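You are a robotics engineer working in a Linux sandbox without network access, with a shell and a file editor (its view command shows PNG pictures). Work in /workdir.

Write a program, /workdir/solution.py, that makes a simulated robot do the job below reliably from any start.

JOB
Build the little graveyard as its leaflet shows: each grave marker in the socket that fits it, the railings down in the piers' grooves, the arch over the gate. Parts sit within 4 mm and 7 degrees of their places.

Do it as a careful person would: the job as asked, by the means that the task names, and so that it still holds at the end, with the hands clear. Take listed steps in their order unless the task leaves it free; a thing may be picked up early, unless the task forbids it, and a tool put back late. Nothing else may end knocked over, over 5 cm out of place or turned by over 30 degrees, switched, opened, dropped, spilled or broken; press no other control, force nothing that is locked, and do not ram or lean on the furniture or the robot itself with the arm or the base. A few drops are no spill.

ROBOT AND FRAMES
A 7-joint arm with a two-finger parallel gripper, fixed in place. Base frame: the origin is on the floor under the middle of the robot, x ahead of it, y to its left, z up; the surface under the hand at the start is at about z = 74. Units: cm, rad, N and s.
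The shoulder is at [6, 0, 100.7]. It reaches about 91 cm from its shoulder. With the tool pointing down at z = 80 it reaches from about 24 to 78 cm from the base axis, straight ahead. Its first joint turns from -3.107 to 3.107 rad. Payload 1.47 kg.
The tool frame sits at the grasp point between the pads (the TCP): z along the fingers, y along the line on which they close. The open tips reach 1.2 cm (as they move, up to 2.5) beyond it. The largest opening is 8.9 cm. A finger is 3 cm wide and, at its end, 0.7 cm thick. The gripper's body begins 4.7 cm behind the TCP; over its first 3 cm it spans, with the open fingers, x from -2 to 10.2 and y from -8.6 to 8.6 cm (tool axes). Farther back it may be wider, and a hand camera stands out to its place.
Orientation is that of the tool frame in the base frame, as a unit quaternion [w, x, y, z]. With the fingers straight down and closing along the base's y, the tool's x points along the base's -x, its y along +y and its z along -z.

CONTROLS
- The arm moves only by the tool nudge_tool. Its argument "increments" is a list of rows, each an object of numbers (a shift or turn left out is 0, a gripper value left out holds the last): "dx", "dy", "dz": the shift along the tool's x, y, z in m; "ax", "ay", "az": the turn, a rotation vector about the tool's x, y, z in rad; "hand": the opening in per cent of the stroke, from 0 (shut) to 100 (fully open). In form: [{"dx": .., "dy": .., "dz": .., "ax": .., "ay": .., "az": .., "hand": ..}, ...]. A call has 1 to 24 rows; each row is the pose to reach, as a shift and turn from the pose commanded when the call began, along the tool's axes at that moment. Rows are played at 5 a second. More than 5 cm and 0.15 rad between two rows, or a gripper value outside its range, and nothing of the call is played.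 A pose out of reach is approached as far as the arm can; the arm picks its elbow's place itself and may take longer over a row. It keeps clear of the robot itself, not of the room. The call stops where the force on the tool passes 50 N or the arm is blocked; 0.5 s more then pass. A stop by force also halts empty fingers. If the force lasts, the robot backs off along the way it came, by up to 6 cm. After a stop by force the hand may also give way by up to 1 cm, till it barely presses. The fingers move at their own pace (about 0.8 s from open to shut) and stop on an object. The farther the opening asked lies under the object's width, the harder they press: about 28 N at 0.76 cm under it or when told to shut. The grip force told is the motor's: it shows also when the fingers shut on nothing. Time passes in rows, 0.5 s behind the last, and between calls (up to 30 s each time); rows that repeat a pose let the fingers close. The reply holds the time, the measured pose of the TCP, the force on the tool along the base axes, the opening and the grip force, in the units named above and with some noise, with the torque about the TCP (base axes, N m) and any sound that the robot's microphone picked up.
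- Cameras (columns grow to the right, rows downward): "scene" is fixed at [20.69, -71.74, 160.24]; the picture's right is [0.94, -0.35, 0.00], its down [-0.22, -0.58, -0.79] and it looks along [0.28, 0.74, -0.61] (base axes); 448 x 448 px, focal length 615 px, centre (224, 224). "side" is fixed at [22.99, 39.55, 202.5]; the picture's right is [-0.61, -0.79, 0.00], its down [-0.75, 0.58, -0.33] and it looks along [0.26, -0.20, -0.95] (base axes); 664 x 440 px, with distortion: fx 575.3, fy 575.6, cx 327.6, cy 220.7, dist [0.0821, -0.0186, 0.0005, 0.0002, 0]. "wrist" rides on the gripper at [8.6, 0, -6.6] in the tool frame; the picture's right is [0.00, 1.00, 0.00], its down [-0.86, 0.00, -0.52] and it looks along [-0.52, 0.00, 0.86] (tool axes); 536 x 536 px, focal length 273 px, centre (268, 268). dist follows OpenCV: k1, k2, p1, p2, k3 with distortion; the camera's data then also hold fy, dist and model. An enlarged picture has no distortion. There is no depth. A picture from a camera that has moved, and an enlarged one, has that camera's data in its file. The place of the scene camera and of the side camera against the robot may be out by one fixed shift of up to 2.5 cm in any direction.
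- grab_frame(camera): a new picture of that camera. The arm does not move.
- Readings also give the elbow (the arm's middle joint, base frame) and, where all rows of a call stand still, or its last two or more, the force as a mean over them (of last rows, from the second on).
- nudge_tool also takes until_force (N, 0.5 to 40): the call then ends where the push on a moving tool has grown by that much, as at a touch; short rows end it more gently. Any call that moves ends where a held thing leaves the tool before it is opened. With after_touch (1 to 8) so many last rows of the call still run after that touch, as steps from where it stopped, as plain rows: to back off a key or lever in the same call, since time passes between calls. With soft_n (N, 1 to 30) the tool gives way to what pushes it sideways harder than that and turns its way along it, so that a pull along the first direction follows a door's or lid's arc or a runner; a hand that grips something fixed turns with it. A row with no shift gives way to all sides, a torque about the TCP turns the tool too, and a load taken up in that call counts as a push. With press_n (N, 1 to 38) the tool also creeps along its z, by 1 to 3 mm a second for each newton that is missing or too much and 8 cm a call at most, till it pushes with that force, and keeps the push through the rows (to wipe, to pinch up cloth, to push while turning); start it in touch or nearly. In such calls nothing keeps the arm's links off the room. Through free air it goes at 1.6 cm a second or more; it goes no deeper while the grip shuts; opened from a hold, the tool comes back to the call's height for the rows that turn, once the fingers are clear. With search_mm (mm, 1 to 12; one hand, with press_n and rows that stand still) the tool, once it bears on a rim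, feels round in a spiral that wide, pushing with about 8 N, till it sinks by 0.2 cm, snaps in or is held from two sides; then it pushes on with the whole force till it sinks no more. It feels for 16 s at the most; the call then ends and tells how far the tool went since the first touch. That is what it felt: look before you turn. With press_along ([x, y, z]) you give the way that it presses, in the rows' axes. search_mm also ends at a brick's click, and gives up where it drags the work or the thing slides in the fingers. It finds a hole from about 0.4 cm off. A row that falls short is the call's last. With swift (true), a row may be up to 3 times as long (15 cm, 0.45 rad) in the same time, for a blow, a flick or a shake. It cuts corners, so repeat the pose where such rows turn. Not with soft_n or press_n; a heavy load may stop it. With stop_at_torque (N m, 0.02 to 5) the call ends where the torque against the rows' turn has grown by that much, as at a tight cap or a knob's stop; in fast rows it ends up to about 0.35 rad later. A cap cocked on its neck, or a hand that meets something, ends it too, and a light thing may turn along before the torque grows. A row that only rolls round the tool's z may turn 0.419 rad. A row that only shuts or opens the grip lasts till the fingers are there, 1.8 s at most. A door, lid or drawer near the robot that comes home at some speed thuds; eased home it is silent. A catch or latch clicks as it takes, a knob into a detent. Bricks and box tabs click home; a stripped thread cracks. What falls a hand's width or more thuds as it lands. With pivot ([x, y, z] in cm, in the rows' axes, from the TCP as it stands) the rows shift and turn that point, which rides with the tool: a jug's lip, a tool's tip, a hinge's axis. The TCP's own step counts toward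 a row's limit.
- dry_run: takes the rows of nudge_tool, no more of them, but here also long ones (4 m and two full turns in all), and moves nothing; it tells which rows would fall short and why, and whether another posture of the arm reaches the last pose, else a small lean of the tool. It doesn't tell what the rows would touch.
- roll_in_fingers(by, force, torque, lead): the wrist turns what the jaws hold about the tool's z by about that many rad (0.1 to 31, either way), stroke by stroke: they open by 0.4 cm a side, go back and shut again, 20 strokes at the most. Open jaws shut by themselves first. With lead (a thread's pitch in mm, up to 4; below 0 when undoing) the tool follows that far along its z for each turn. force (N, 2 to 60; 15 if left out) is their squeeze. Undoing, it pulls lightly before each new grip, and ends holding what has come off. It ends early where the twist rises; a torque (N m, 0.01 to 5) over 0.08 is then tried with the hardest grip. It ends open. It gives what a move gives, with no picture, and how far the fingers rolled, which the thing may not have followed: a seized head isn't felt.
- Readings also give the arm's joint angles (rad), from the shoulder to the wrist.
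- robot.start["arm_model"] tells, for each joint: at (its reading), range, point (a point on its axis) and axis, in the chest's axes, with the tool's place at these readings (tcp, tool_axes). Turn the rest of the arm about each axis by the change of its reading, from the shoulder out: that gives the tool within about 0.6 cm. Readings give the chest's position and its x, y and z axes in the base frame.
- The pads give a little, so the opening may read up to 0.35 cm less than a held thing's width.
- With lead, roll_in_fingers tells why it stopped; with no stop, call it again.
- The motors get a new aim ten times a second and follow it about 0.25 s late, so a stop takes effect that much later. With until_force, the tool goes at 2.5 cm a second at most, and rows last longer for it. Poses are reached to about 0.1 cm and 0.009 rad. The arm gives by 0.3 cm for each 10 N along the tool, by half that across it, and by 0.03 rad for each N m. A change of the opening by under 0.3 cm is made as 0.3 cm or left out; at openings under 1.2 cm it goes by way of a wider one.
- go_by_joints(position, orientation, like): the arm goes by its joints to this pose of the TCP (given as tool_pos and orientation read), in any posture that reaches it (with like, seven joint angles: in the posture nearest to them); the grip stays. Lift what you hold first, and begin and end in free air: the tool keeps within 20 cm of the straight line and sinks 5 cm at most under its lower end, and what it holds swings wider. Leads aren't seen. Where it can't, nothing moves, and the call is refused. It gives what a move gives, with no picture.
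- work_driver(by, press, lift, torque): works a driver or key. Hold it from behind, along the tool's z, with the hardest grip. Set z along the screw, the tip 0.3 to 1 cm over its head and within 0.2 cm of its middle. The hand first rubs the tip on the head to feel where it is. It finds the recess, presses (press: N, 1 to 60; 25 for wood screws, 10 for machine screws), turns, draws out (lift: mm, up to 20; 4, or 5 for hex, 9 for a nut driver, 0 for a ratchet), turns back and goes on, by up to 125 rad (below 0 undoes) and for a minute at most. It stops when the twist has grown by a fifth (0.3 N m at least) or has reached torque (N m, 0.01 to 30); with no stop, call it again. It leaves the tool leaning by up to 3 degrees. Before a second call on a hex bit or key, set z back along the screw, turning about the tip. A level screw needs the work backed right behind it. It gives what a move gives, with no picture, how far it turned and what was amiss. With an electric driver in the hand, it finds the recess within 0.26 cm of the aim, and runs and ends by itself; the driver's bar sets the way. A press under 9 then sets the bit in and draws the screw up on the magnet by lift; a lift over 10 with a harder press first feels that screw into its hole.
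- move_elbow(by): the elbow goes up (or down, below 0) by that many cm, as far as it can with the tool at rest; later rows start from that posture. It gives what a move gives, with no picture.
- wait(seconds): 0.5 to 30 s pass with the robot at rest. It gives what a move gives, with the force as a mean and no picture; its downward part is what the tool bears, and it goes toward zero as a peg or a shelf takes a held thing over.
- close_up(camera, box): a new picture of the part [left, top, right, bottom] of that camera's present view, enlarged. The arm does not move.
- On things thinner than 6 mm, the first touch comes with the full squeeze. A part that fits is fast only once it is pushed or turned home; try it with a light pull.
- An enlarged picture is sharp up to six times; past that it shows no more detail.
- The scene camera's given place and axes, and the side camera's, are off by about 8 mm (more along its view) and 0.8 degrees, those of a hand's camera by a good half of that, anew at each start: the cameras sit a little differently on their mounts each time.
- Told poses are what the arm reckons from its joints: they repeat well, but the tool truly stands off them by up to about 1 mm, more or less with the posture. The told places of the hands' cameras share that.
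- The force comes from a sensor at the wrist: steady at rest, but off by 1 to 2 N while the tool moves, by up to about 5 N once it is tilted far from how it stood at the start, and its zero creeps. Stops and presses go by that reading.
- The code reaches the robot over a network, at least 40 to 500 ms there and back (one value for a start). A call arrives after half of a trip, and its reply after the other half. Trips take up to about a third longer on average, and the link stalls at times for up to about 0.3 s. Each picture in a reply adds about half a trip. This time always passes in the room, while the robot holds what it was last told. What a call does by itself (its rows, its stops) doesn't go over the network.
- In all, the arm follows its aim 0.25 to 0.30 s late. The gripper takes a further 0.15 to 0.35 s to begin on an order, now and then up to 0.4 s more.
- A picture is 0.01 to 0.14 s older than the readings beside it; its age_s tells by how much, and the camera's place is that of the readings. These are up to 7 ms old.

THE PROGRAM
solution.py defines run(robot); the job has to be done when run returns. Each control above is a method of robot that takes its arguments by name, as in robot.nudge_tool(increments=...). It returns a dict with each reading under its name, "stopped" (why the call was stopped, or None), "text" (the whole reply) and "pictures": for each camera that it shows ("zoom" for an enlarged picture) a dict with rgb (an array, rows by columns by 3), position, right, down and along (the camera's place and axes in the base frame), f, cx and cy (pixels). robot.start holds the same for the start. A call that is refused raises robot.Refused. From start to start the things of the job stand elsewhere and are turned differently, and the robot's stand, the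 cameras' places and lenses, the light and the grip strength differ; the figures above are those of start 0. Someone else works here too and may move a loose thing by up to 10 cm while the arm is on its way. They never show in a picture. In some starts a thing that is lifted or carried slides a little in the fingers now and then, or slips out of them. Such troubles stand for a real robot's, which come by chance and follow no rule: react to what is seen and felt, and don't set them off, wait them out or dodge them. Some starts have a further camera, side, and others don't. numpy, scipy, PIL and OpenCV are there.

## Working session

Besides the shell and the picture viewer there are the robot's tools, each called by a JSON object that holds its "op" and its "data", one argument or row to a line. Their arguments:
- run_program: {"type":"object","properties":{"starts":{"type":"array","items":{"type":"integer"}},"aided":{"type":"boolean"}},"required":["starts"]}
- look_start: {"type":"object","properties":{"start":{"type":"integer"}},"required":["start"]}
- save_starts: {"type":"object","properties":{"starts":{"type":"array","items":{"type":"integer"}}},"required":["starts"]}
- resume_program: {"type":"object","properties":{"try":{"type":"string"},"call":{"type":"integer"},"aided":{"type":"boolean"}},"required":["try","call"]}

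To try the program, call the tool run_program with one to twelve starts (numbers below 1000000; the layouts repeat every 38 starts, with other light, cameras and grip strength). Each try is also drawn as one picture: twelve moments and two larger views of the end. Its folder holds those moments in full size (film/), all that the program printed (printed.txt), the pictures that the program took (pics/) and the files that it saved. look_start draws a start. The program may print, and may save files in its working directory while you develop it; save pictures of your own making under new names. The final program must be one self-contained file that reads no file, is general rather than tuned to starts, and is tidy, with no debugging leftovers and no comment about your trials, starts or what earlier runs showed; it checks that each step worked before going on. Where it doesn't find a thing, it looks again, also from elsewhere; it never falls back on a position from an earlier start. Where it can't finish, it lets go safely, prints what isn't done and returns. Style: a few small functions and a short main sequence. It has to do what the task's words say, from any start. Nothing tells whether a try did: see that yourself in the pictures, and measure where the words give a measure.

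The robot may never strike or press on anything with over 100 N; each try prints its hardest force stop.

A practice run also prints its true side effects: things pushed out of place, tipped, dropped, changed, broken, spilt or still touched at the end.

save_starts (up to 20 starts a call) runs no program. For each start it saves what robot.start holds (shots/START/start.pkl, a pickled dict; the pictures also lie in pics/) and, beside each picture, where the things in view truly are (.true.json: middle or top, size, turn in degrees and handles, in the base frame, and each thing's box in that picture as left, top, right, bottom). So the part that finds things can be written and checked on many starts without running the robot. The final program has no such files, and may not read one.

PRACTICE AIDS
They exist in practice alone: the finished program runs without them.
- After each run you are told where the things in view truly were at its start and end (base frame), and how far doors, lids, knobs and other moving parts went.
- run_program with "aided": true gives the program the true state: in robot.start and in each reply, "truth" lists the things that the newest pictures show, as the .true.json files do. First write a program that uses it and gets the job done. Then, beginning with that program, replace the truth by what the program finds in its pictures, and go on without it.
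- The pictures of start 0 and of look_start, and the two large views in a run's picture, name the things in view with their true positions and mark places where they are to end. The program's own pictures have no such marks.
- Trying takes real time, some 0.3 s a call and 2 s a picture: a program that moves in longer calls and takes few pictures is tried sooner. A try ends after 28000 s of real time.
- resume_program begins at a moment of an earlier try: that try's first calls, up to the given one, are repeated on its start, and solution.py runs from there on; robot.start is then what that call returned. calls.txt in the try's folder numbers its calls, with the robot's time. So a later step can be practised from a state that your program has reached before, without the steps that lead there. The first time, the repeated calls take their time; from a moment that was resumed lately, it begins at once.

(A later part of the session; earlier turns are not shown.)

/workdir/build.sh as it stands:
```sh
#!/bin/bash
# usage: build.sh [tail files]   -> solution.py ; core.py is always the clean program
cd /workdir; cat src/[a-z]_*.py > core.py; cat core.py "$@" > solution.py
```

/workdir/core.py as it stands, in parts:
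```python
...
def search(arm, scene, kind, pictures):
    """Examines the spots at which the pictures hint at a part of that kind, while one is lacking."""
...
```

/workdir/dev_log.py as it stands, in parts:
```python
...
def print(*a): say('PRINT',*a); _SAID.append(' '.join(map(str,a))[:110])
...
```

{"op": "run_program", "data": {
  "starts": [54,55,56,58,59,60],
  "aided": true
}}

```text
start 54: the program ran to its end; ended at 1489 s after 544 calls; force stops 0; side effects: none; picture: runs/023_start54/film.png
truly, at the start (base frame, cm): short corner pier middle [51.3, 17.5, 79.0], turned -90.0 degrees; tall gate pier middle [60.8, 25.5, 80.3], turned 0.0 degrees; tall gate pier middle [60.3, -21.5, 80.3], turned -90.0 degrees; short corner pier middle [51.8, 25.0, 79.0], turned 0.0 degrees; fence railing middle [69.3, 18.5, 77.4], turned -90.0 degrees; fence railing middle [69.3, 6.5, 77.4], turned -90.0 degrees; graveyard gate middle [69.3, -4.5, 78.6], turned -90.0 degrees; gate arch middle [71.9, -12.7, 78.0], turned 143.0 degrees; round headstone middle [61.5, -26.3, 78.3], turned -34.0 degrees; pointed obelisk middle [74.1, 6.8, 79.8], turned 70.0 degrees; grave cross middle [49.0, -29.3, 79.0], turned -159.0 degrees; graveyard ground middle [55.8, -3.0, 76.2], turned -90.0 degrees; little graveyard board middle [61.8, -3.0, 75.0], turned -90.0 degrees; little graveyard leaflet middle [89.2, -1.8, 87.3], turned -92.0 degrees
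truly, at the end (base frame, cm): short corner pier middle [50.6, -14.2, 79.6], turned -90.0 degrees; tall gate pier middle [50.7, 0.6, 81.0], turned -90.0 degrees; tall gate pier middle [50.6, -6.6, 81.0], turned -90.0 degrees; short corner pier middle [50.7, 8.2, 79.6], turned -90.0 degrees; fence railing middle [50.7, 4.5, 79.6], turned -90.0 degrees; fence railing middle [50.6, -10.5, 79.6], turned 90.0 degrees; graveyard gate middle [50.7, -3.0, 79.6], turned -90.0 degrees; gate arch middle [50.7, -3.0, 88.7], turned -90.0 degrees; round headstone middle [60.1, 4.8, 78.9], turned -90.0 degrees; pointed obelisk middle [60.1, -3.0, 80.4], turned 90.0 degrees; grave cross middle [60.0, -10.8, 79.6], turned 90.0 degrees; tea towel middle [54.8, -50.3, 76.0], its own corners [[54.2, -63.5, 74.1], [60.8, -52.1, 74.2], [49.1, -39.8, 74.1], [52.1, -58.7, 75.9]], 23% lying open; graveyard ground middle [55.8, -3.0, 76.2], turned -90.0 degrees; little graveyard board middle [61.8, -3.0, 75.0], turned -90.0 degrees
S11/0; RAI(D t1 w6.5 d0.17); it found no way there; nothing moved; a move fell short; it found no way there; nothing moved; a move fell short; it found no way there; nothing moved; a move fell short; it found no way there; nothing moved; a move fell short; it found no way there; nothing moved; a move fell short; it found no way there; nothing moved; a move fell short; it found no way there; nothing moved; S11/0; CRO; OBE; HEA; slide headstone [0.  0.  0.5] [ 0. -0. -0.]; TAL; TAL; SHO; SHO; slide short pier [0.  0.  0.3] [ 0. -0. -0.]; RAI; RAI(D t90 w6.5 d0.35); RAI(B t90 w6.5 d0.17); RAI; GAT; ARC; S11/11 [860s]

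start 55: the program ran to its end; ended at 1006 s after 421 calls; force stops 0; side effects: none; picture: runs/023_start55/film.png
truly, at the start (base frame, cm): short corner pier middle [51.3, 27.5, 79.0], turned -90.0 degrees; tall gate pier middle [60.8, 35.5, 80.3], turned 0.0 degrees; tall gate pier middle [60.3, -11.5, 80.3], turned -90.0 degrees; short corner pier middle [51.8, 35.0, 79.0], turned 0.0 degrees; fence railing middle [69.3, 28.5, 77.4], turned -90.0 degrees; fence railing middle [69.3, 16.5, 77.4], turned -90.0 degrees; graveyard gate middle [69.3, 5.5, 78.6], turned -90.0 degrees; gate arch middle [70.2, -0.9, 78.0], turned -173.0 degrees; round headstone middle [65.7, -20.5, 78.3], turned 20.0 degrees; pointed obelisk middle [72.9, 9.2, 79.8], turned -32.0 degrees; grave cross middle [37.5, 11.4, 78.1], turned 66.0 degrees; graveyard ground middle [55.8, 7.0, 76.2], turned -90.0 degrees
truly, at the end (base frame, cm): short corner pier middle [50.6, -4.2, 79.6], turned -91.0 degrees; tall gate pier middle [50.6, 10.6, 81.0], turned -90.0 degrees; tall gate pier middle [50.7, 3.5, 81.0], turned -90.0 degrees; short corner pier middle [50.6, 18.2, 79.6], turned -90.0 degrees; fence railing middle [50.6, 14.5, 79.6], turned -90.0 degrees; fence railing middle [50.7, -0.3, 79.6], turned -90.0 degrees; graveyard gate middle [50.6, 7.0, 79.6], turned -90.0 degrees; gate arch middle [50.7, 7.1, 88.7], turned -90.0 degrees; round headstone middle [60.0, 14.8, 78.9], turned 91.0 degrees; pointed obelisk middle [60.0, 7.0, 80.4], turned -150.0 degrees; grave cross middle [60.1, -0.8, 79.6], turned 90.0 degrees; tea towel middle [54.8, -40.3, 76.0], its own corners [[54.1, -53.5, 74.1], [60.7, -42.1, 74.2], [49.1, -29.8, 74.1], [52.1, -48.7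, 75.9]], 23% lying open; graveyard ground middle [55.8, 7.0, 76.2], turned -90.0 degrees; little graveyard board middle [61.8, 7.0, 75.0], turned -90.0 degrees
S11/0; RAI(D t1 w6.5 d0.17); CRO; OBE; HEA; TAL; rim1.4; TAL; SHO; SHO; RAI; RAI(B t90 w6.5 d0.17); RAI; GAT; ARC; S11/11 [609s]

start 56: the program ran to its end; ended at 1249 s after 542 calls; force stops 0; side effects: none; picture: runs/023_start56/film.png
truly, at the start (base frame, cm): short corner pier middle [51.3, 17.5, 79.0], turned -90.0 degrees; tall gate pier middle [60.8, 25.5, 80.3], turned 0.0 degrees; tall gate pier middle [60.3, -21.5, 80.3], turned -90.0 degrees; short corner pier middle [51.8, 25.0, 79.0], turned 0.0 degrees; fence railing middle [69.3, 18.5, 77.4], turned -90.0 degrees; fence railing middle [69.3, 6.5, 77.4], turned -90.0 degrees; graveyard gate middle [69.3, -4.5, 78.6], turned -90.0 degrees; gate arch middle [71.3, -21.9, 78.0], turned 157.0 degrees; round headstone middle [61.8, -26.1, 78.3], turned 107.0 degrees; pointed obelisk middle [74.9, -2.5, 79.8], turned -154.0 degrees; grave cross middle [39.2, -17.7, 78.1], turned 44.0 degrees; graveyard ground middle [55.8, -3.0, 76.2], turned -90.0 degrees; little graveyard board middle [61.8, -3.0, 75.0], turned -90.0 degrees
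truly, at the end (base frame, cm): short corner pier middle [50.7, -14.2, 79.6], turned -90.0 degrees; tall gate pier middle [50.6, 0.6, 81.0], turned -89.0 degrees; tall gate pier middle [50.6, -6.6, 81.0], turned -90.0 degrees; short corner pier middle [50.7, 8.2, 79.6], turned -90.0 degrees; fence railing middle [50.6, 4.5, 79.6], turned -90.0 degrees; fence railing middle [50.6, -10.3, 79.6], turned -90.0 degrees; graveyard gate middle [50.6, -3.0, 79.6], turned 90.0 degrees; gate arch middle [50.6, -3.0, 88.7], turned 90.0 degrees; round headstone middle [60.0, 4.8, 78.9], turned -90.0 degrees; pointed obelisk middle [60.0, -3.0, 80.4], turned -90.0 degrees; grave cross middle [60.1, -10.8, 79.6], turned -90.0 degrees; tea towel middle [54.8, -50.3, 76.0], its own corners [[54.2, -63.5, 74.1], [60.8, -52.1, 74.2], [49.1, -39.8, 74.1], [52.1, -58.7, 75.9]], 23% lying open; graveyard ground middle [55.8, -3.0, 76.2], turned -90.0 degrees; little graveyard board middle [61.8, -3.0, 75.0], turned -90.0 degrees
S11/0; GAT(D t0 w4.7 d0.17); it found no way there; nothing moved; a move fell short; it found no way there; nothing moved; a move fell short; it found no way there; nothing moved; a move fell short; it found no way there; nothing moved; a move fell short; it found no way there; nothing moved; a move fell short; it found no way there; nothing moved; a move fell short; it found no way there; nothing moved; a move fell short; it found no way there; nothing moved; S11/0; CRO; OBE; rim1.5; HEA; TAL; TAL; SHO; SHO; slide short pier [-0.   0.   0.2] [ 0. -0. -0.]; RAI; RAI; GAT(B t90 w4.7 d0.17); GAT(A t8 w0.5 d1.0); rim1.2; ARC; S11/11 [774s]

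start 58: the program ran to its end; ended at 2250 s after 957 calls; force stops 1, the hardest at 50 N; side effects: none; picture: runs/023_start58/film.png
truly, at the start (base frame, cm): short corner pier middle [51.3, 17.5, 79.0], turned -90.0 degrees; tall gate pier middle [60.8, 25.5, 80.3], turned 0.0 degrees; tall gate pier middle [60.3, -21.5, 80.3], turned -90.0 degrees; short corner pier middle [51.8, 25.0, 79.0], turned 0.0 degrees; fence railing middle [69.3, 18.5, 77.4], turned -90.0 degrees; fence railing middle [69.3, 6.5, 77.4], turned -90.0 degrees; graveyard gate middle [69.3, -4.5, 78.6], turned -90.0 degrees; gate arch middle [71.9, -14.0, 78.0], turned 25.0 degrees; round headstone middle [64.2, -26.1, 78.3], turned 10.0 degrees; pointed obelisk middle [60.9, 13.4, 79.8], turned 149.0 degrees; grave cross middle [38.6, 4.6, 78.1], turned -34.0 degrees
truly, at the end (base frame, cm): short corner pier middle [50.6, 8.2, 79.6], turned -90.0 degrees; tall gate pier middle [50.6, 0.6, 81.0], turned -90.0 degrees; tall gate pier middle [50.6, -6.6, 81.0], turned -90.0 degrees; short corner pier middle [50.6, -14.2, 79.6], turned 91.0 degrees; fence railing middle [50.7, 4.4, 79.6], turned -90.0 degrees; fence railing middle [50.6, -10.3, 79.6], turned -90.0 degrees; graveyard gate middle [50.7, -3.0, 79.6], turned 90.0 degrees; gate arch middle [50.6, -3.0, 88.7], turned -90.0 degrees; round headstone middle [60.0, 4.8, 78.9], turned 90.0 degrees; pointed obelisk middle [60.0, -3.0, 80.4], turned -150.0 degrees; grave cross middle [60.0, -10.8, 79.6], turned 90.0 degrees; tea towel middle [54.8, -50.3, 76.0], its own corners [[54.2, -63.5, 74.1], [60.8, -52.1, 74.2], [49.1, -39.8, 74.1], [52.1, -58.7, 75.9]], 23% lying open; graveyard ground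 middle [55.8, -3.0, 76.2], turned -90.0 degrees; little graveyard board middle [61.8, -3.0, 75.0], turned -90.0 degrees
S11/0; GAT(D t1 w4.7 d0.17); CRO; a move was stopped: stopped in row 9: the held thing left the tool; the commanded pose is now the measured one; S11/0; CRO(A t94 w1.2 d0.35); the fingers met something at the cross; a move was stopped: stopped in row 24: the force on the tool passed its limit at 50 N (the readings are from a; S11/0; CRO(A t93 w1.2 d0.35); a move was stopped: stopped in row 1: the held thing left the tool; the commanded pose is now the measured one; S11/0; CRO(A t92 w4.0 d0.35); OBE; HEA; rim1.4; rim1.4; rim1.6; TAL; TAL; slide tall pier [0.2 0.  1.6] [ 1. -3.  0.]; SHO; a move was stopped: stopped in row 15: the held thing left the tool; the commanded pose is now the measured on; S11/5; SHO; SHO; RAI; RAI; GAT(B t90 w4.7 d0.17); GAT; a move was stopped: stopped in row 8: the held thing left the tool; the commanded pose is now the measured one; S11/9; GAT(D t99 w4.7 d0.17); slide gate [0.1 0.  0.2] [-0. -1.  0.]; GAT(B t90 w4.7 d0.17); GAT(A t8 w0.5 d1.0); ARC; S11/11 [1322s]

start 59: the program ran to its end; ended at 1984 s after 847 calls; force stops 0; side effects: none; picture: runs/023_start59/film.png
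truly, at the start (base frame, cm): short corner pier middle [51.3, 27.5, 79.0], turned -90.0 degrees; tall gate pier middle [60.8, 35.5, 80.3], turned 0.0 degrees; tall gate pier middle [60.3, -11.5, 80.3], turned -90.0 degrees; short corner pier middle [51.8, 35.0, 79.0], turned 0.0 degrees; fence railing middle [69.3, 28.5, 77.4], turned -90.0 degrees; fence railing middle [69.3, 16.5, 77.4], turned -90.0 degrees; graveyard gate middle [69.3, 5.5, 78.6], turned -90.0 degrees; gate arch middle [69.3, -10.6, 78.0], turned 135.0 degrees; round headstone middle [69.9, -23.9, 78.3], turned 119.0 degrees; pointed obelisk middle [61.2, 29.0, 79.8], turned -54.0 degrees; grave cross middle [36.7, 6.5, 78.1], turned -109.0 degrees; graveyard ground middle [55.8, 7.0, 76.2], turned -90.0 degrees; little graveyard board middle [61.8, 7.0, 75.0], turned -90.0 degrees
truly, at the end (base frame, cm): short corner pier middle [50.6, -4.2, 79.6], turned -91.0 degrees; tall gate pier middle [50.7, 10.6, 81.0], turned -90.0 degrees; tall gate pier middle [50.6, 3.5, 81.0], turned -90.0 degrees; short corner pier middle [50.6, 18.2, 79.6], turned -90.0 degrees; fence railing middle [50.7, 14.4, 79.6], turned -90.0 degrees; fence railing middle [50.7, -0.3, 79.6], turned -90.0 degrees; graveyard gate middle [50.7, 7.0, 79.6], turned -90.0 degrees; gate arch middle [50.7, 7.1, 88.7], turned 90.0 degrees; round headstone middle [60.0, 14.8, 78.9], turned 89.0 degrees; pointed obelisk middle [60.0, 7.0, 80.4], turned 150.0 degrees; grave cross middle [60.0, -0.8, 79.6], turned -90.0 degrees; tea towel middle [54.8, -40.3, 76.0], its own corners [[54.1, -53.5, 74.1], [60.7, -42.1, 74.2], [49.1, -29.8, 74.1], [52.1, -48.7, 75.9]], 23% lying open; graveyard ground middle [55.8, 7.0, 76.2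], turned -90.0 degrees; little graveyard board middle [61.8, 7.0, 75.0], turned -90.0 degrees; little graveyard leaflet middle [89.4, 4.0, 87.3], turned -91.0 degrees
S11/0; ARC(D t0 w1.9 d0.55); GAT(D t0 w4.7 d0.17); it found no way there; nothing moved; a move fell short; it found no way there; nothing moved; a move fell short; it found no way there; nothing moved; a move fell short; it found no way there; nothing moved; a move fell short; it found no way there; nothing moved; a move fell short; it found no way there; nothing moved; a move fell short; it found no way there; nothing moved; a move fell short; it found no way there; nothing moved; a move fell short; it found no way there; nothing moved; a move fell short; it found no way there; nothing moved; a move fell short; it found no way there; nothing moved; a move fell short; it found no way there; nothing moved; S11/0; CRO; a move was stopped: stopped in row 13: the held thing left the tool; the commanded pose is now the measured on; S11/0; OBE; slide obelisk [-0.   0.   0.2] [ 0. -1. -0.]; HEA; slide headstone [0.  0.  0.2] [ 0. -0. -0.]; CRO(D t93 w4.0 d0.35); CRO(A t94 w4.0 d0.35); TAL; a move was stopped: stopped in row 7: the held thing left the tool; the commanded pose is now the measured one; S11/3; TAL; TAL; SHO; SHO; rim1.6; RAI; RAI; GAT(B t90 w4.7 d0.17); GAT(A t8 w0.5 d1.0); slide gate [-0.   0.   0.4] [-0.  0.  0.]; ARC(B t94 w1.9 d0.35); ARC; S11/11 [1126s]

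start 60: the program ran to its end; ended at 1263 s after 517 calls; force stops 0; side effects: none; picture: runs/023_start60/film.png
truly, at the start (base frame, cm): short corner pier middle [51.3, 7.5, 79.0], turned -90.0 degrees; tall gate pier middle [60.8, 15.5, 80.3], turned 0.0 degrees; tall gate pier middle [60.3, -31.5, 80.3], turned -90.0 degrees; short corner pier middle [51.8, 15.0, 79.0], turned 0.0 degrees; fence railing middle [69.3, 8.5, 77.4], turned -90.0 degrees; fence railing middle [69.3, -3.5, 77.4], turned -90.0 degrees; graveyard gate middle [69.3, -14.5, 78.6], turned -90.0 degrees; gate arch middle [68.2, -34.6, 78.0], turned 23.0 degrees; round headstone middle [59.9, -35.1, 78.3], turned -157.0 degrees; pointed obelisk middle [76.4, -0.8, 79.8], turned -91.0 degrees; grave cross middle [54.8, -39.6, 79.0], turned 159.0 degrees
truly, at the end (base frame, cm): short corner pier middle [50.7, -24.2, 79.6], turned -90.0 degrees; tall gate pier middle [50.7, -9.4, 81.0], turned -90.0 degrees; tall gate pier middle [50.6, -16.6, 81.0], turned -90.0 degrees; short corner pier middle [50.6, -1.8, 79.6], turned -90.0 degrees; fence railing middle [50.7, -5.6, 79.6], turned -89.0 degrees; fence railing middle [50.6, -20.4, 79.6], turned -90.0 degrees; graveyard gate middle [50.7, -13.0, 79.6], turned -90.0 degrees; gate arch middle [50.7, -13.0, 88.7], turned -90.0 degrees; round headstone middle [60.1, -5.2, 78.9], turned -90.0 degrees; pointed obelisk middle [60.1, -13.0, 80.4], turned -30.0 degrees; grave cross middle [60.1, -20.8, 79.6], turned 90.0 degrees; tea towel middle [54.8, -60.3, 76.0], its own corners [[54.2, -73.5, 74.1], [60.8, -62.1, 74.2], [49.1, -49.8, 74.1], [52.1, -68.7, 75.9]], 23% lying open; graveyard ground middle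 [55.8, -13.0, 76.2], turned -90.0 degrees; little graveyard board middle [61.8, -13.0, 75.0], turned -90.0 degrees
S11/0; RAI(D t0 w6.5 d0.17); it found no way there; nothing moved; a move fell short; it found no way there; nothing moved; S11/0; CRO; OBE; HEA; TAL; TAL; SHO; rim1.5; SHO; RAI; RAI(B t90 w6.5 d0.17); rim0.9; rim0.9; RAI; GAT; ARC; S11/11 [810s]
```

```bash
cd /workdir; ./build.sh; grep -n -A32 "== cross A.*tilt 94" runs/023_start58/log.txt | cut -c1-330 | head -34
```

```text
220:== cross A [34.3  0.2 74.7] tilt 94 w 1.2 d 0.35 tip 0.0 pick lean 44 roll 2.2 cam -0.7 put lean 50 roll -0.2 cam 0.8 goal [ 60.  -10.8  77.1] call 242 [514s]
221-  t609 c245 travel op 2.5999999999999996 uf None -> [31.45 -3.47 91.01] err [-0.03 -0.14  0.06] rot 0.5 F [ 0.4 -0.2 -0.3] w 2.56 q3567 [0.5 1.1 1.6 0.9]  
222-  t611 c247 move op None uf None -> [31.47 -3.36 91.02] err [-0.01 -0.03  0.07] rot 0.4 F [ 0.2 -0.2 -0.3] w 2.56 q3567 [0.5 1.1 1.6 0.9]  
223-   fit p73 confirm cross share 0.89 d [-0.01  0.01 -0.01] [-0.2 -0.  -0.2] at [35.92  2.13 74.8 ] | true-est [-0.02 -0.01  0.05] tilt 93 est 93.4 yaw -0
224-   fit p73 confirm cross share 0.89 d [-0.01  0.01 -0.01] [-0.2 -0.  -0.2] at [35.92  2.13 74.8 ] | true-est [-0.02 -0.01  0.05] tilt 93 est 93.4 yaw -0
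225-  t613 c249 move op None uf None -> [31.48 -3.26 90.94] err [0.03 0.02 0.  ] rot 0.2 F [ 0.4 -0.4 -0.2] w 2.56 q3567 [0.5 1.1 1.5 0.9]  
226-  t620 c251 pick op None uf 6.0 -> [33.54 -0.83 80.47] err [-0.32 -0.47  3.48] rot 0.2 F [ 0.2 -0.4 -0.3] w 2.56 q3567 [0.6 1.4 1.  0.6]  
227-PRINT the fingers met something at the cross
228-  t622 c252 let_go op 3.56 uf None -> [33.54 -0.84 80.47] err [-0.32 -0.48  3.48] rot 0.2 F [ 0.4 -0.4 -0.4] w 3.57 q3567 [0.6 1.4 1.  0.6]  
229-  t624 c253 run op None uf None -> [30.75 -4.22 89.24] err [-0.37 -0.45 -1.7 ] rot 0.1 F [ 0.3 -0.4 -0.6] w 3.57 q3567 [0.3 1.  1.3 0.9]  
230-== survey call 253 [522s]
231-  t631 c255 travel op 8.9 uf None -> [ 43.61 -15.73  78.17] err [-12.78 -43.   -20.22] rot 119.4 F [0.7 0.2 2.3] w 8.88 q3567 [ 0.3  0.7  1.2 -1.2] stopped in row 24: the force on the tool passed its limit at 50 N (the readings are from after the stop); the commanded pose is now the measured one 
232-PRINT a move was stopped: stopped in row 24: the force on the tool passed its limit at 50 N (the readings are from after the stop); the commanded pose is now the measured one
233-  t633 c256 let_go op 8.9 uf None -> [ 43.58 -15.76  78.2 ] err [-0.03 -0.03  0.03] rot 0.5 F [-0.7  0.2  3.7] w 8.88 q3567 [ 0.3  0.7  1.2 -1.2]  
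234-  t636 c257 run op None uf None -> [ 41.92 -21.38  91.  ] err [-0.16 -0.17 -0.1 ] rot 0.7 F [ 0.  -0.3 -0.3] w 8.88 q3567 [ 0.2  0.7  1.5 -1.1]  
235-== survey call 257 [525s]
236-  t644 c259 travel op 8.9 uf None -> [55.88 27.16 98.72] err [-0.51 -0.11  0.33] rot 0.8 F [ 0.3 -0.1 -0.4] w 8.88 q3567 [ 0.9 -0.4  1.3 -1.1]  
237-  t645 c260 travel op 8.9 uf None -> [56.44 27.24 98.39] err [ 0.05 -0.03  0.  ] rot 0.3 F [ 0.4 -0.1 -0.1] w 8.88 q3567 [ 0.9 -0.4  1.3 -1.1]  
238-  t648 c262 move op None uf None -> [56.45 27.27 98.27] err [ 0.06 -0.   -0.12] rot 0.3 F [ 0.1  0.  -0.1] w 8.88 q3567 [ 0.2 -0.1  1.3 -1.3]  
239-  t653 c264 travel op 8.9 uf None -> [67.89 21.1  98.39] err [-0.03  0.02  0.  ] rot 0.1 F [ 0.1 -0.1 -0.3] w 8.88 q3567 [-0.   0.   1.4 -0. ]  
240-  t657 c266 travel op 8.9 uf None -> [62.58  9.07 98.33] err [ 0.02 -0.07 -0.06] rot 0.3 F [ 0.4  0.  -0.3] w 8.88 q3567 [-0.3  0.1  1.2  1.3]  
241-  t660 c268 travel op 8.9 uf None -> [ 58.89 -12.62  98.32] err [-0.06 -0.01 -0.07] rot 0.2 F [ 0.4  0.2 -0.3] w 8.88 q3567 [-0.5  0.1  1.2  1.2]  
242-  t662 c270 move op None uf None -> [ 59.   -12.64  98.42] err [ 0.05 -0.03  0.03] rot 0.2 F [ 0.3 -0.1 -0.3] w 8.88 q3567 [-0.5  0.1  1.2  1.2]  
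243-  t666 c272 travel op 8.9 uf None -> [68.35 -3.52 98.33] err [-0.05  0.04 -0.06] rot 0.4 F [ 0.2  0.  -0.2] w 8.88 q3567 [-0.2  0.1  1.4 -0.1]  
244-  t671 c274 travel op 8.9 uf None -> [60.09  6.52 98.38] err [ 0.05  0.01 -0.01] rot 0.2 F [ 0.3  0.  -0.3] w 8.88 q3567 [ 0.  -0.   1.2 -1.3]  
245-  t674 c276 travel op 8.9 uf None -> [ 63.36 -15.57  98.41] err [-0.02  0.01  0.02] rot 0.3 F [ 0.2 -0.2 -0.2] w 8.88 q3567 [-0.1  0.1  1.3 -1.4]  
246-  t678 c278 travel op 8.9 uf None -> [ 67.51 -27.99  98.42] err [-0.02 -0.    0.03] rot 0.2 F [ 0.2  0.  -0.3] w 8.88 q3567 [-0.3  0.3  1.6 -0.1]  
247-  t683 c280 travel op 8.9 uf None -> [ 55.43 -32.96  98.42] err [-0.02  0.05  0.03] rot 0.3 F [ 0.4  0.  -0.5] w 8.88 q3567 [-0.7  0.3  1.3  1.1]  
248-  t685 c282 move op None uf None -> [ 55.44 -32.96  98.41] err [-0.01  0.05  0.02] rot 0.3 F [ 0.2  0.  -0.3] w 8.88 q3567 [-0.6  0.3  1.3  1.2]  
249-   fit p82 survey site share 0.92 d [-0.02  0.02 -0.02] [ 0.1  0.  -0. ] at [55.84 -3.   77.06] 
250-   sift p82 search cross 0.76 at [34.3  0.2 74.6] | true-est [-0.05 -0.03  0.05] tilt 93 est 93.0 yaw -0
251-  t703 c284 travel op None uf None -> [30.8  -5.95 93.89] err [-0.06 -0.11  0.04] rot 0.4 F [ 0.2 -0.2 -0.3] w 8.88 q3567 [-0.2 -0.2  1.2  2. ]  
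252-  t707 c286 travel op None uf None -> [39.72 -4.27 93.85] err [-0.02 -0.04  0.  ] rot 0.4 F [ 0.3  0.  -0.1] w 8.88 q3567 [-0.5 -0.3  1.1  0.8]  
```

```bash
cd /workdir; grep -n -A22 "== gate D" runs/023_start56/log.txt | grep -v " fit " | cut -c1-190 | head -20; echo; grep -h -A1 "^== .* [ABD] " runs/01[678]*/log.txt runs/02[23]*/log.txt | grep -v "^--" | paste - - | python3 -c "
import sys,re
for l in sys.stdin:
    m=re.search(r'== (.*?) \[(.*?)\].*pick lean (\d+) roll (\S+) cam (\S+).*?-> \[(.*?)\].*q3567 \[(.*?)\]',l)
    if m and int(m[3])>=40: print(m[1],'|',m[2],'| lean',m[3],'roll',m[4],'cam',m[5],'| tool',m[6],'| q',m[7])
" | sort -u | awk '!s[$0]++' | cut -c1-150 | head -70
```

```text
91:== gate D [69.3 -4.4 78.8] tilt 0 w 4.7 d 0.17 tip 0.0 pick lean 60 roll -0.1 cam 0.9 put lean 30 roll -1.5 cam -0.5 goal [37.7 -3.  74.3] call 94 [232s]
92-  t258 c96 travel op 6.1 uf None -> [59.76 -4.45 90.67] err [-0.04 -0.   -0.01] rot 0.2 F [-0.1  1.3 -0.4] w 6.08 q3567 [-0.1  2.9  0.3 -2.9]  
95-  t260 c98 move op None uf None -> [59.77 -4.45 90.66] err [-0.06  0.02 -0.02] rot 0.3 F [ 0.1  1.4 -0.2] w 6.08 q3567 [-0.1  2.9  0.3 -3. ]  
96-  t267 c100 pick op None uf 6.0 -> [66.77 -4.44 80.83] err [ 0.02  0.02 -0.03] rot 0.4 F [ 0.4  0.9 -0.4] w 6.08 q3567 [-0.5  2.9  0.5 -2.7]  
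99-  t269 c102 move op None uf None -> [66.72 -4.45 80.8 ] err [-0.03  0.04 -0.07] rot 0.4 F [ 0.   1.3 -0.2] w 6.08 q3567 [-0.5  2.9  0.5 -2.7]  
100-  t271 c103 deepen op None uf 3 -> [66.71 -4.49 80.46] err [-0.03 -0.01 -0.02] rot 0.1 F [ 0.   1.3 -0.3] w 6.08 q3567 [-0.5  2.9  0.5 -2.7]  
101-  t272 c104 move op None uf None -> [66.71 -4.48 80.54] err [ 0.    0.01 -0.08] rot 0.2 F [ 0.4  1.3 -0.4] w 6.08 q3567 [-0.5  2.9  0.5 -2.7]  
102-  t275 c105 pick op 0 uf None -> [66.71 -4.48 80.57] err [ 0.    0.01 -0.03] rot 0.1 F [ 0.2  1.2 -0.4] w 4.68 q3567 [-0.5  2.9  0.5 -2.7]  
103-  t278 c106 move op None uf None -> [66.72 -4.53 93.82] err [ 0.01 -0.04 -0.03] rot 0.2 F [ 0.   1.  -0.1] w 4.68 q3567 [-0.5  2.6  0.2 -2.6]  
104-  t285 c108 travel op None uf None -> [41.91  0.66 91.32] err [ 4.14 -0.8   0.28] rot 19.5 F [0.6 0.6 0.2] w 4.68 q3567 [ 1.6  1.9 -1.7 -3.1]  
105-  t286 c109 travel op None uf None -> [41.57  0.76 91.23] err [ 3.8  -0.7   0.19] rot 19.0 F [ 0.9  0.6 -0.1] w 4.68 q3567 [ 1.6  1.9 -1.7 -3.1]  
106-  t287 c110 travel op None uf None -> [41.46  0.8  91.64] err [ -0.11   0.04 -14.36] rot 0.0 F [0.7 0.3 0.1] w 4.68 q3567 [ 1.6  1.9 -1.7 -3.1]  
107-PRINT it found no way there; nothing moved
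108-  t288 c112 move op None uf None -> [41.24  0.87 91.55] err [ 3.47 -0.59  0.51] rot 18.4 F [0.6 0.4 0. ] w 4.68 q3567 [ 1.6  1.9 -1.7 -3.1]  
109-  t289 c113 move op None uf None -> [40.99  0.97 91.43] err [ 3.22 -0.49  0.39] rot 17.6 F [1.3 0.6 0.4] w 4.68 q3567 [ 1.6  1.9 -1.7 -3.1]  
110-PRINT a move fell short
111-  t291 c114 let_go op 0 uf None -> [40.97  0.98 91.41] err [-0.02  0.01 -0.02] rot 0.0 F [0.9 0.3 0.2] w 4.68 q3567 [ 1.6  1.9 -1.7 -3.1]  
112-  t292 c115 travel op None uf None -> [40.84  1.07 91.81] err [ -0.15   0.1  -14.19] rot 0.5 F [ 0.7  0.3 -0.4] w 4.68 q3567 [ 1.6  1.9 -1.7 -3.1]  
113-PRINT it found no way there; nothing moved

arch A |  69.8 -19.8  75.7 | lean 58 roll -0.7 cam 0.8 | tool  65.48 -24.18  90.78 | q  0.8  1.1  0.5 -2. 
arch A |  71.1 -19.5  75.9 | lean 59 roll -0.6 cam 0.9 | tool  64.49 -18.93  90.98 | q  0.3  1.7  0.5 -2.3
arch A | 30.2  5.3 75.1 | lean 57 roll -1.8 cam 0.8 | tool 35.25  2.31 91.02 | q -0.7  0.6  1.7 -2.7
arch A | 34.5 -4.5 74.9 | lean 58 roll -0.2 cam 0.8 | tool 29.76 -8.47 92.54 | q -1.  -1.1  1.4  1. 
arch A | 34.6 -4.5 75.1 | lean 59 roll -1.3 cam 0.9 | tool 30.05 -9.3  90.93 | q -1.5 -0.3  1.2 -1.6
arch B | 34.8 17.2 74.8 | lean 57 roll 1.6 cam 0.8 | tool 30.31 21.07 90.88 | q  1.1 -0.8  1.5  2.7
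arch B | 36.3  7.4 74.8 | lean 57 roll -0.6 cam 0.8 | tool 34.    1.86 90.9  | q -1.1  0.   0.6 -1.4
arch B | 37.6 -5.7 74.8 | lean 58 roll -0.6 cam 0.8 | tool  33.22 -10.06  90.83 | q -0.6  0.9  0.8 -2. 
arch B | 37.6 19.8 74.8 | lean 59 roll 1.0 cam 0.9 | tool 33.   24.2  90.88 | q  1.4 -0.7  0.9  2.1
arch B | 37.8 13.9 74.9 | lean 58 roll -0.2 cam 0.9 | tool 33.71 11.34 92.2  | q -1.4 -1.5  1.3 -0.1
arch B | 37.8 13.9 74.9 | lean 59 roll -0.2 cam 0.9 | tool 33.88 11.28 92.2  | q -1.4 -1.6  1.3 -0.1
arch B | 37.8 13.9 75.  | lean 57 roll -0.2 cam 0.8 | tool 34.07 11.28 92.21 | q -1.4 -1.6  1.3 -0.1
arch B | 37.8 13.9 75.  | lean 57 roll -0.2 cam 0.8 | tool 34.22 11.09 92.06 | q -1.4 -1.6  1.2 -0.1
arch B | 37.8 13.9 75.  | lean 57 roll -0.2 cam 0.8 | tool 34.23 11.18 92.03 | q -1.4 -1.6  1.2 -0.1
arch B | 37.8 13.9 75.  | lean 57 roll -0.2 cam 0.8 | tool 34.25 11.15 92.09 | q -1.4 -1.6  1.2 -0.1
arch B | 37.8 13.9 75.  | lean 57 roll -0.2 cam 0.8 | tool 34.26 11.09 92.   | q -1.4 -1.6  1.2 -0.1
arch B | 37.8 13.9 75.  | lean 57 roll -0.2 cam 0.8 | tool 34.26 11.13 92.06 | q -1.4 -1.6  1.2 -0.1
arch B | 37.8 13.9 75.  | lean 58 roll -0.2 cam 0.8 | tool 33.76 11.37 92.13 | q -1.4 -1.6  1.3 -0.1
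arch B | 37.8 13.9 75.  | lean 58 roll -0.2 cam 0.8 | tool 33.93 11.26 92.12 | q -1.4 -1.6  1.3 -0.1
arch B | 37.8 13.9 75.  | lean 58 roll -0.2 cam 0.8 | tool 34.09 11.13 92.17 | q -1.4 -1.6  1.3 -0.1
arch B | 37.8 13.9 75.  | lean 58 roll -0.2 cam 0.8 | tool 34.88  8.4  91.87 | q -1.5 -1.5  1.2  0.7
arch B | 53.6 -0.9 80.1 | lean 42 roll 0.7 cam 0.3 | tool 55.54  1.14 91.46 | q  0.3 -0.7  1.6  1.3
arch B | 53.6 -0.9 80.2 | lean 42 roll -0.5 cam 0.3 | tool 55.   -3.29 91.46 | q -0.1  0.7  1.4 -1.2
arch D |  69.3 -10.5  78.1 | lean 52 roll -0.6 cam -0.3 | tool 71.74 -5.21 91.32 | q -0.2 -0.8  1.4 -0. 
arch D |  71.3 -21.8  78.1 | lean 43 roll -1.1 cam -0.3 | tool  72.6  -17.26  91.48 | q -0.1 -0.8  0.9 -0.4
arch D | 70.2 -0.9 78.  | lean 43 roll 1.0 cam -0.3 | tool 70.18 -5.7  91.36 | q 0.1 0.9 0.9 0.3
cross A |  43.2 -34.7  75.5 | lean 57 roll -0.1 cam 0.8 | tool  35.88 -28.62  90.67 | q -1.  -2.9  0.3  2.4
cross A |  43.2 -34.7  75.5 | lean 58 roll -0.1 cam 0.8 | tool  35.74 -28.4   90.56 | q -0.9 -2.9  0.3  2.4
cross A |  43.2 -34.7  75.6 | lean 58 roll -0.1 cam 0.8 | tool  35.78 -28.48  90.58 | q -1.  -2.9  0.3  2.4
cross A | 34.3  0.2 74.6 | lean 43 roll 2.3 cam -0.7 | tool 31.58 -3.15 91.02 | q 0.5 1.1 1.6 0.9
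cross A | 34.3  0.2 74.7 | lean 44 roll 2.2 cam -0.7 | tool 31.45 -3.47 91.01 | q 0.5 1.1 1.6 0.9
cross A | 42.9 -5.4 74.7 | lean 43 roll -1.7 cam -0.7 | tool 42.87  1.06 90.88 | q  0.1 -0.7  1.3 -0.8
cross A | 57.5 -7.1 77.9 | lean 42 roll 0.8 cam -0.7 | tool  59.52 -11.52  91.08 | q -0.   0.4  2.1  0.7
gate B |  38.7 -11.4  74.2 | lean 40 roll 1.2 cam -0.6 | tool  38.6  -17.27  90.99 | q -0.3  0.5  1.5  0.6
gate B | 37.7 -0.2 74.2 | lean 40 roll -1.5 cam -0.6 | tool 37.67  5.65 90.98 | q  0.3 -0.6  1.3 -0.7
gate B | 37.7 -0.3 74.2 | lean 40 roll -1.5 cam -0.6 | tool 37.78  5.59 90.99 | q  0.2 -0.6  1.3 -0.7
gate B | 37.7 10.8 74.2 | lean 40 roll -1.1 cam -0.6 | tool 37.87 16.7  90.99 | q  0.3 -0.5  1.5 -0.5
gate B | 37.7 19.3 74.4 | lean 40 roll -1.0 cam -0.6 | tool 37.66 25.27 91.22 | q  0.4 -0.5  1.6 -0.5
gate B | 37.8 -0.4 74.2 | lean 40 roll -1.5 cam -0.6 | tool 37.76  5.41 91.   | q  0.4 -0.6  1.3 -0.7
gate B | 37.9  5.  74.2 | lean 40 roll -1.1 cam -0.6 | tool 39.32 10.81 90.98 | q  0.5 -0.5  1.5 -0.5
gate B | 37.9 -5.4 74.3 | lean 40 roll -1.7 cam -0.6 | tool 37.84  0.44 91.   | q  0.2 -0.6  1.2 -0.8
gate B | 37.9 -5.6 74.2 | lean 40 roll 1.3 cam -0.6 | tool  37.77 -11.56  90.92 | q -0.1  0.5  1.4  0.6
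gate B | 38.  -4.7 74.2 | lean 40 roll -1.3 cam -0.6 | tool 39.92  0.81 90.98 | q  0.3 -0.5  1.4 -0.6
gate B | 38.1 -5.  74.2 | lean 40 roll -1.3 cam -0.6 | tool 40.05  0.52 90.97 | q  0.3 -0.5  1.4 -0.6
gate B | 38.9 -1.3 74.2 | lean 40 roll 1.4 cam -0.6 | tool 39.38 -7.05 91.   | q -0.2  0.5  1.4  0.7
gate B | 42.7 15.1 74.2 | lean 40 roll -1.1 cam -0.6 | tool 42.64 21.01 90.93 | q  0.2 -0.5  1.5 -0.6
gate B | 42.9 -5.4 74.2 | lean 40 roll -1.6 cam -0.6 | tool 42.94  0.49 90.94 | q -1.8 -0.3  1.  -1.1
gate B | 57.6  0.9 77.6 | lean 49 roll -1.0 cam -0.8 | tool 60.25  6.77 92.42 | q -0.  -0.5  2.1 -0.8
gate B | 66.9 24.  75.7 | lean 44 roll -1.2 cam -0.7 | tool 64.68 28.22 91.24 | q  0.1 -0.8  1.8 -0.8
gate D | 69.2 -4.4 78.8 | lean 60 roll -0.1 cam 0.9 | tool 59.76 -4.41 90.66 | q -2.1  0.2 -0.8 -0.5
gate D | 69.2 15.5 79.  | lean 60 roll 0.3 cam 0.9 | tool 59.78 15.51 90.9  | q -0.1 -2.4  0.4  2.6
gate D | 69.3  5.5 78.7 | lean 60 roll 0.1 cam 0.9 | tool 59.88  5.41 90.59 | q  2.2 -0.1 -0.8  0.5
gate D | 69.3  5.5 78.8 | lean 60 roll 0.1 cam 0.9 | tool 59.85  5.54 90.5  | q  0.2 -2.8  0.3  2.9
gate D | 69.3 -4.4 78.7 | lean 61 roll -0.1 cam 0.9 | tool 59.75 -4.58 90.64 | q -0.1  2.9  0.3 -2.9
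gate D | 69.3 -4.4 78.8 | lean 60 roll -0.1 cam 0.9 | tool 59.76 -4.45 90.67 | q -0.1  2.9  0.3 -2.9
gate D | 69.3 -4.5 78.7 | lean 61 roll -0.1 cam 0.9 | tool 59.77 -4.52 90.73 | q  1.4  0.5 -0.9 -1. 
railing A | 54.9 -0.6 78.3 | lean 60 roll -1.9 cam 0.9 | tool 57.09 -9.86 90.71 | q  0.1  0.6  1.8 -2.4
railing A | 56.4 14.8 78.1 | lean 60 roll 1.9 cam 0.9 | tool 56.4  24.33 90.61 | q  0.  -0.8  2.   2.3
railing B | 37.8  4.2 74.2 | lean 40 roll 1.7 cam -0.6 | tool 37.69 -0.35 90.85 | q -0.3  0.6  1.2  0.8
railing B | 37.8 -0.3 74.2 | lean 40 roll -1.5 cam -0.6 | tool 37.79  4.31 90.92 | q  0.1 -0.6  1.3 -0.7
railing B | 37.8 -0.4 74.2 | lean 40 roll -1.5 cam -0.6 | tool 37.75  4.37 90.89 | q  0.4 -0.6  1.3 -0.8
railing B | 37.8 -5.6 74.2 | lean 40 roll 1.4 cam -0.6 | tool  37.74 -10.25  90.98 | q -0.1  0.5  1.4  0.7
railing B | 41.7  7.6 74.2 | lean 40 roll -1.3 cam -0.6 | tool 41.5  12.26 90.92 | q  0.6 -0.6  1.4 -0.7
railing B | 42.8 -5.2 74.1 | lean 40 roll -1.7 cam -0.6 | tool 42.84 -0.62 90.87 | q  0.3 -0.7  1.2 -0.8
railing B | 42.8 -5.2 74.2 | lean 40 roll -1.7 cam -0.6 | tool 42.73 -0.56 90.85 | q  0.3 -0.7  1.2 -0.8
railing D | 69.2 16.5 77.5 | lean 59 roll 0.3 cam 0.9 | tool 60.45 16.45 90.6  | q -0.6 -2.4  0.3  2.7
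railing D | 69.3  6.6 77.5 | lean 61 roll 0.1 cam 0.9 | tool 60.21  6.68 90.58 | q  0.1  0.3 -0.8 -0.1
railing D | 69.3 -3.5 77.5 | lean 60 roll -0.1 cam 0.9 | tool 60.12 -3.56 90.64 | q  0.1  2.9  0.3 -3. 
railing D | 74.3  1.5 77.5 | lean 61 roll 0.0 cam 0.9 | tool 65.1   1.46 90.57 | q -0.2 -0.1 -0.7  0.1
short pier A | 37.7 -0.4 75.  | lean 40 roll -1.5 cam -0.6 | tool 37.68  5.22 90.98 | q  0.3 -0.6  1.3 -0.8
```

```bash
cd /workdir && ls && cat src/e_arm.py
```

```text
base.py
build.sh
cal0.npy
cal0.py
core.py
core_before.py
dev_drop.py
dev_drop2.py
dev_drop3.py
dev_lay.py
dev_log.py
dev_reach.py
dev_run1.py
dev_run2.py
dev_truth.py
ed.py
f1.py
f2.py
fix.py
geo.py
grip.py
lg.py
lint.py
log.txt
mc.py
meas.py
mont.py
o1.txt
o2.txt
off.txt
pics
runs
shots
show.sh
solution.py
src
src_bak1
src_bak2
src_bak3
src_bak4
st1.py
start0
t0.py
t1.py
t10.py
t11.py
t12.py
t13.py
t14.py
t15.py
t15v.py
t16.py
t17.py
t18.py
t19.py
t2.py
t20.py
t21.py
t22.py
t23.py
t24.py
t25.py
t26.py
t27.py
t28.py
t29.py
t3.py
t30.py
t31.py
t32.py
t33.py
t34.py
t35.py
t36.py
t37.py
t38.py
t39.py
t4.py
t40.py
t41.py
t42.py
t43.py
t44.py
t45.py
t46.py
t47.py
t48.py
t5.py
t6.py
t7.py
t8.py
t9.py
tab.py
tab.txt
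tail.sh
v
# ---------------------------------------------------------------- the arm

HOME, POSTURE = tool_pose((52, 0, 106)), [0, 0, 0, 2.0, 0, 1.3, 0]


class Arm:
    """The robot, with its measured pose, the pose it was last sent to, and its camera's mount."""

    def __init__(self, robot):
        self.robot = robot
        self.read(robot.start)
        self.aimed, self.shut = self.pose, False
        self.mount = inv(self.pose) @ camera_pose(robot.start["pictures"]["wrist"])

    def read(self, reply):
        w, x, y, z = reply["orientation"]
        self.pose = pose(reply["tool_pos"], Rotation.from_quat([x, y, z, w]).as_rotvec())
        self.opening, self.force = max(0.0, reply["width"]), np.array(reply["wrist_force"])
        self.joints = reply["joint angles"]
        return reply

    def rows(self, poses, **more):
        moves = [inv(self.aimed) @ goal for goal in poses]
        return [dict(zip(("dx", "dy", "dz", "ax", "ay", "az"), map(float, (*m[:3, 3] / 100, *turn_of(m)))), **more)
                for m in moves]

    def nudge(self, goals, step, opening=None, rest=0, **options):
        """Goes through the goals; returns why the arm stopped, if it did."""
        poses = [p for a, b in zip((self.aimed, *goals), goals) for p in path(a, b, step)]
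        poses += poses[-1:] * rest
        more = {} if opening is None else {"hand": float(min(100, 100 * opening / STROKE))}
        for first in range(0, len(poses), 24):
            batch = poses[first:first + 24]
            stopped = self.read(self.robot.nudge_tool(increments=self.rows(batch, **more), **options))["stopped"]
            self.aimed = self.pose if stopped else batch[-1]
            if stopped:
                return stopped

    def reach(self, *goals, opening=None):
        """Goes through the goals in free air; tells whether the tool got to the last."""
        for way in (goals, goals[-1:]):
            stopped = self.nudge(way, 3.5, opening, rest=2)
            if stopped:
                raise Trouble(f"a move was stopped: {stopped}")
            miss = inv(self.aimed) @ self.pose
            if norm(miss[:3, 3]) < 0.2 and norm(turn_of(miss)) < 0.02:
                self.aimed = self.aimed @ pose(0.25 * miss[:3, 3], 0.25 * turn_of(miss))
                return True
            self.aimed = self.pose
        miss = inv(goals[-1]) @ self.pose
        return norm(miss[:3, 3]) < 0.6 and norm(turn_of(miss)) < 0.1

    def move(self, *goals, opening=None):
        if not self.reach(*goals, opening=opening):
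            raise Trouble("a move fell short")

    def lifted(self, goal):
        """The present pose, raised to the height of goal."""
        return within_reach(raised(self.aimed, max(0, (goal - self.aimed)[2, 3])))

    def travel(self, goal, opening=None):
        """A long move, first up to the goal's height. The arm unwinds if it is twisted or does not get there."""
        twisted = abs(self.joints[2]) > (1.5 if self.shut else 1) or (abs(self.joints[4]) > 1.5 and not self.shut)
        if twisted or not self.reach(self.lifted(goal), goal, opening=opening):
            self.unwind()
            self.move(goal, opening=opening)
        if 0.35 < abs(self.joints[2]) < 1:
            self.read(self.robot.move_elbow(by=20))
            self.aimed = self.pose
            self.move(goal)

    def feel(self, *goals, force=6.0, step=0.5):
        """Goes through the goals till something pushes back; tells whether it did."""
        return bool(self.nudge(goals, step, until_force=force))

    def grip(self, opening):
        self.nudge([self.aimed], 1, opening, rest=5)
        self.shut = opening == 0

    def unwind(self):
        """Brings the hand high over the table, with the elbow up and the wrist straight."""
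        self.nudge([self.lifted(HOME)], 3.5)
        x, y, z, w = Rotation.from_matrix(HOME[:3, :3]).as_quat().tolist()
        with attempt(self.robot):
            self.read(self.robot.go_by_joints(position=HOME[:3, 3].tolist(), orientation=[w, x, y, z], like=POSTURE))
        self.aimed = self.pose

    def look(self, points=None, margin=1.0):
        """A picture of the wrist camera, enlarged to show the points with a margin."""
        box = [48, 0, 488, 440]
        if points is not None:
            local = apply(inv(self.pose @ self.mount), points)
            pixels = np.clip(local[:, :2] / np.maximum(local[:, 2:], 1) * 273 + 268, 0, 536)
            size = int(np.clip(np.ptp(pixels, axis=0).max() + 2 * margin * 273 / local[:, 2].mean(), 90, 500))
            left, top = np.clip((pixels.min(0) + pixels.max(0) - size) / 2, 0, 536 - size).astype(int).tolist()
            box = [left, top, left + size, top + size]
        return Picture(self.robot.close_up(camera="wrist", box=box)["pictures"]["zoom"], self)
```

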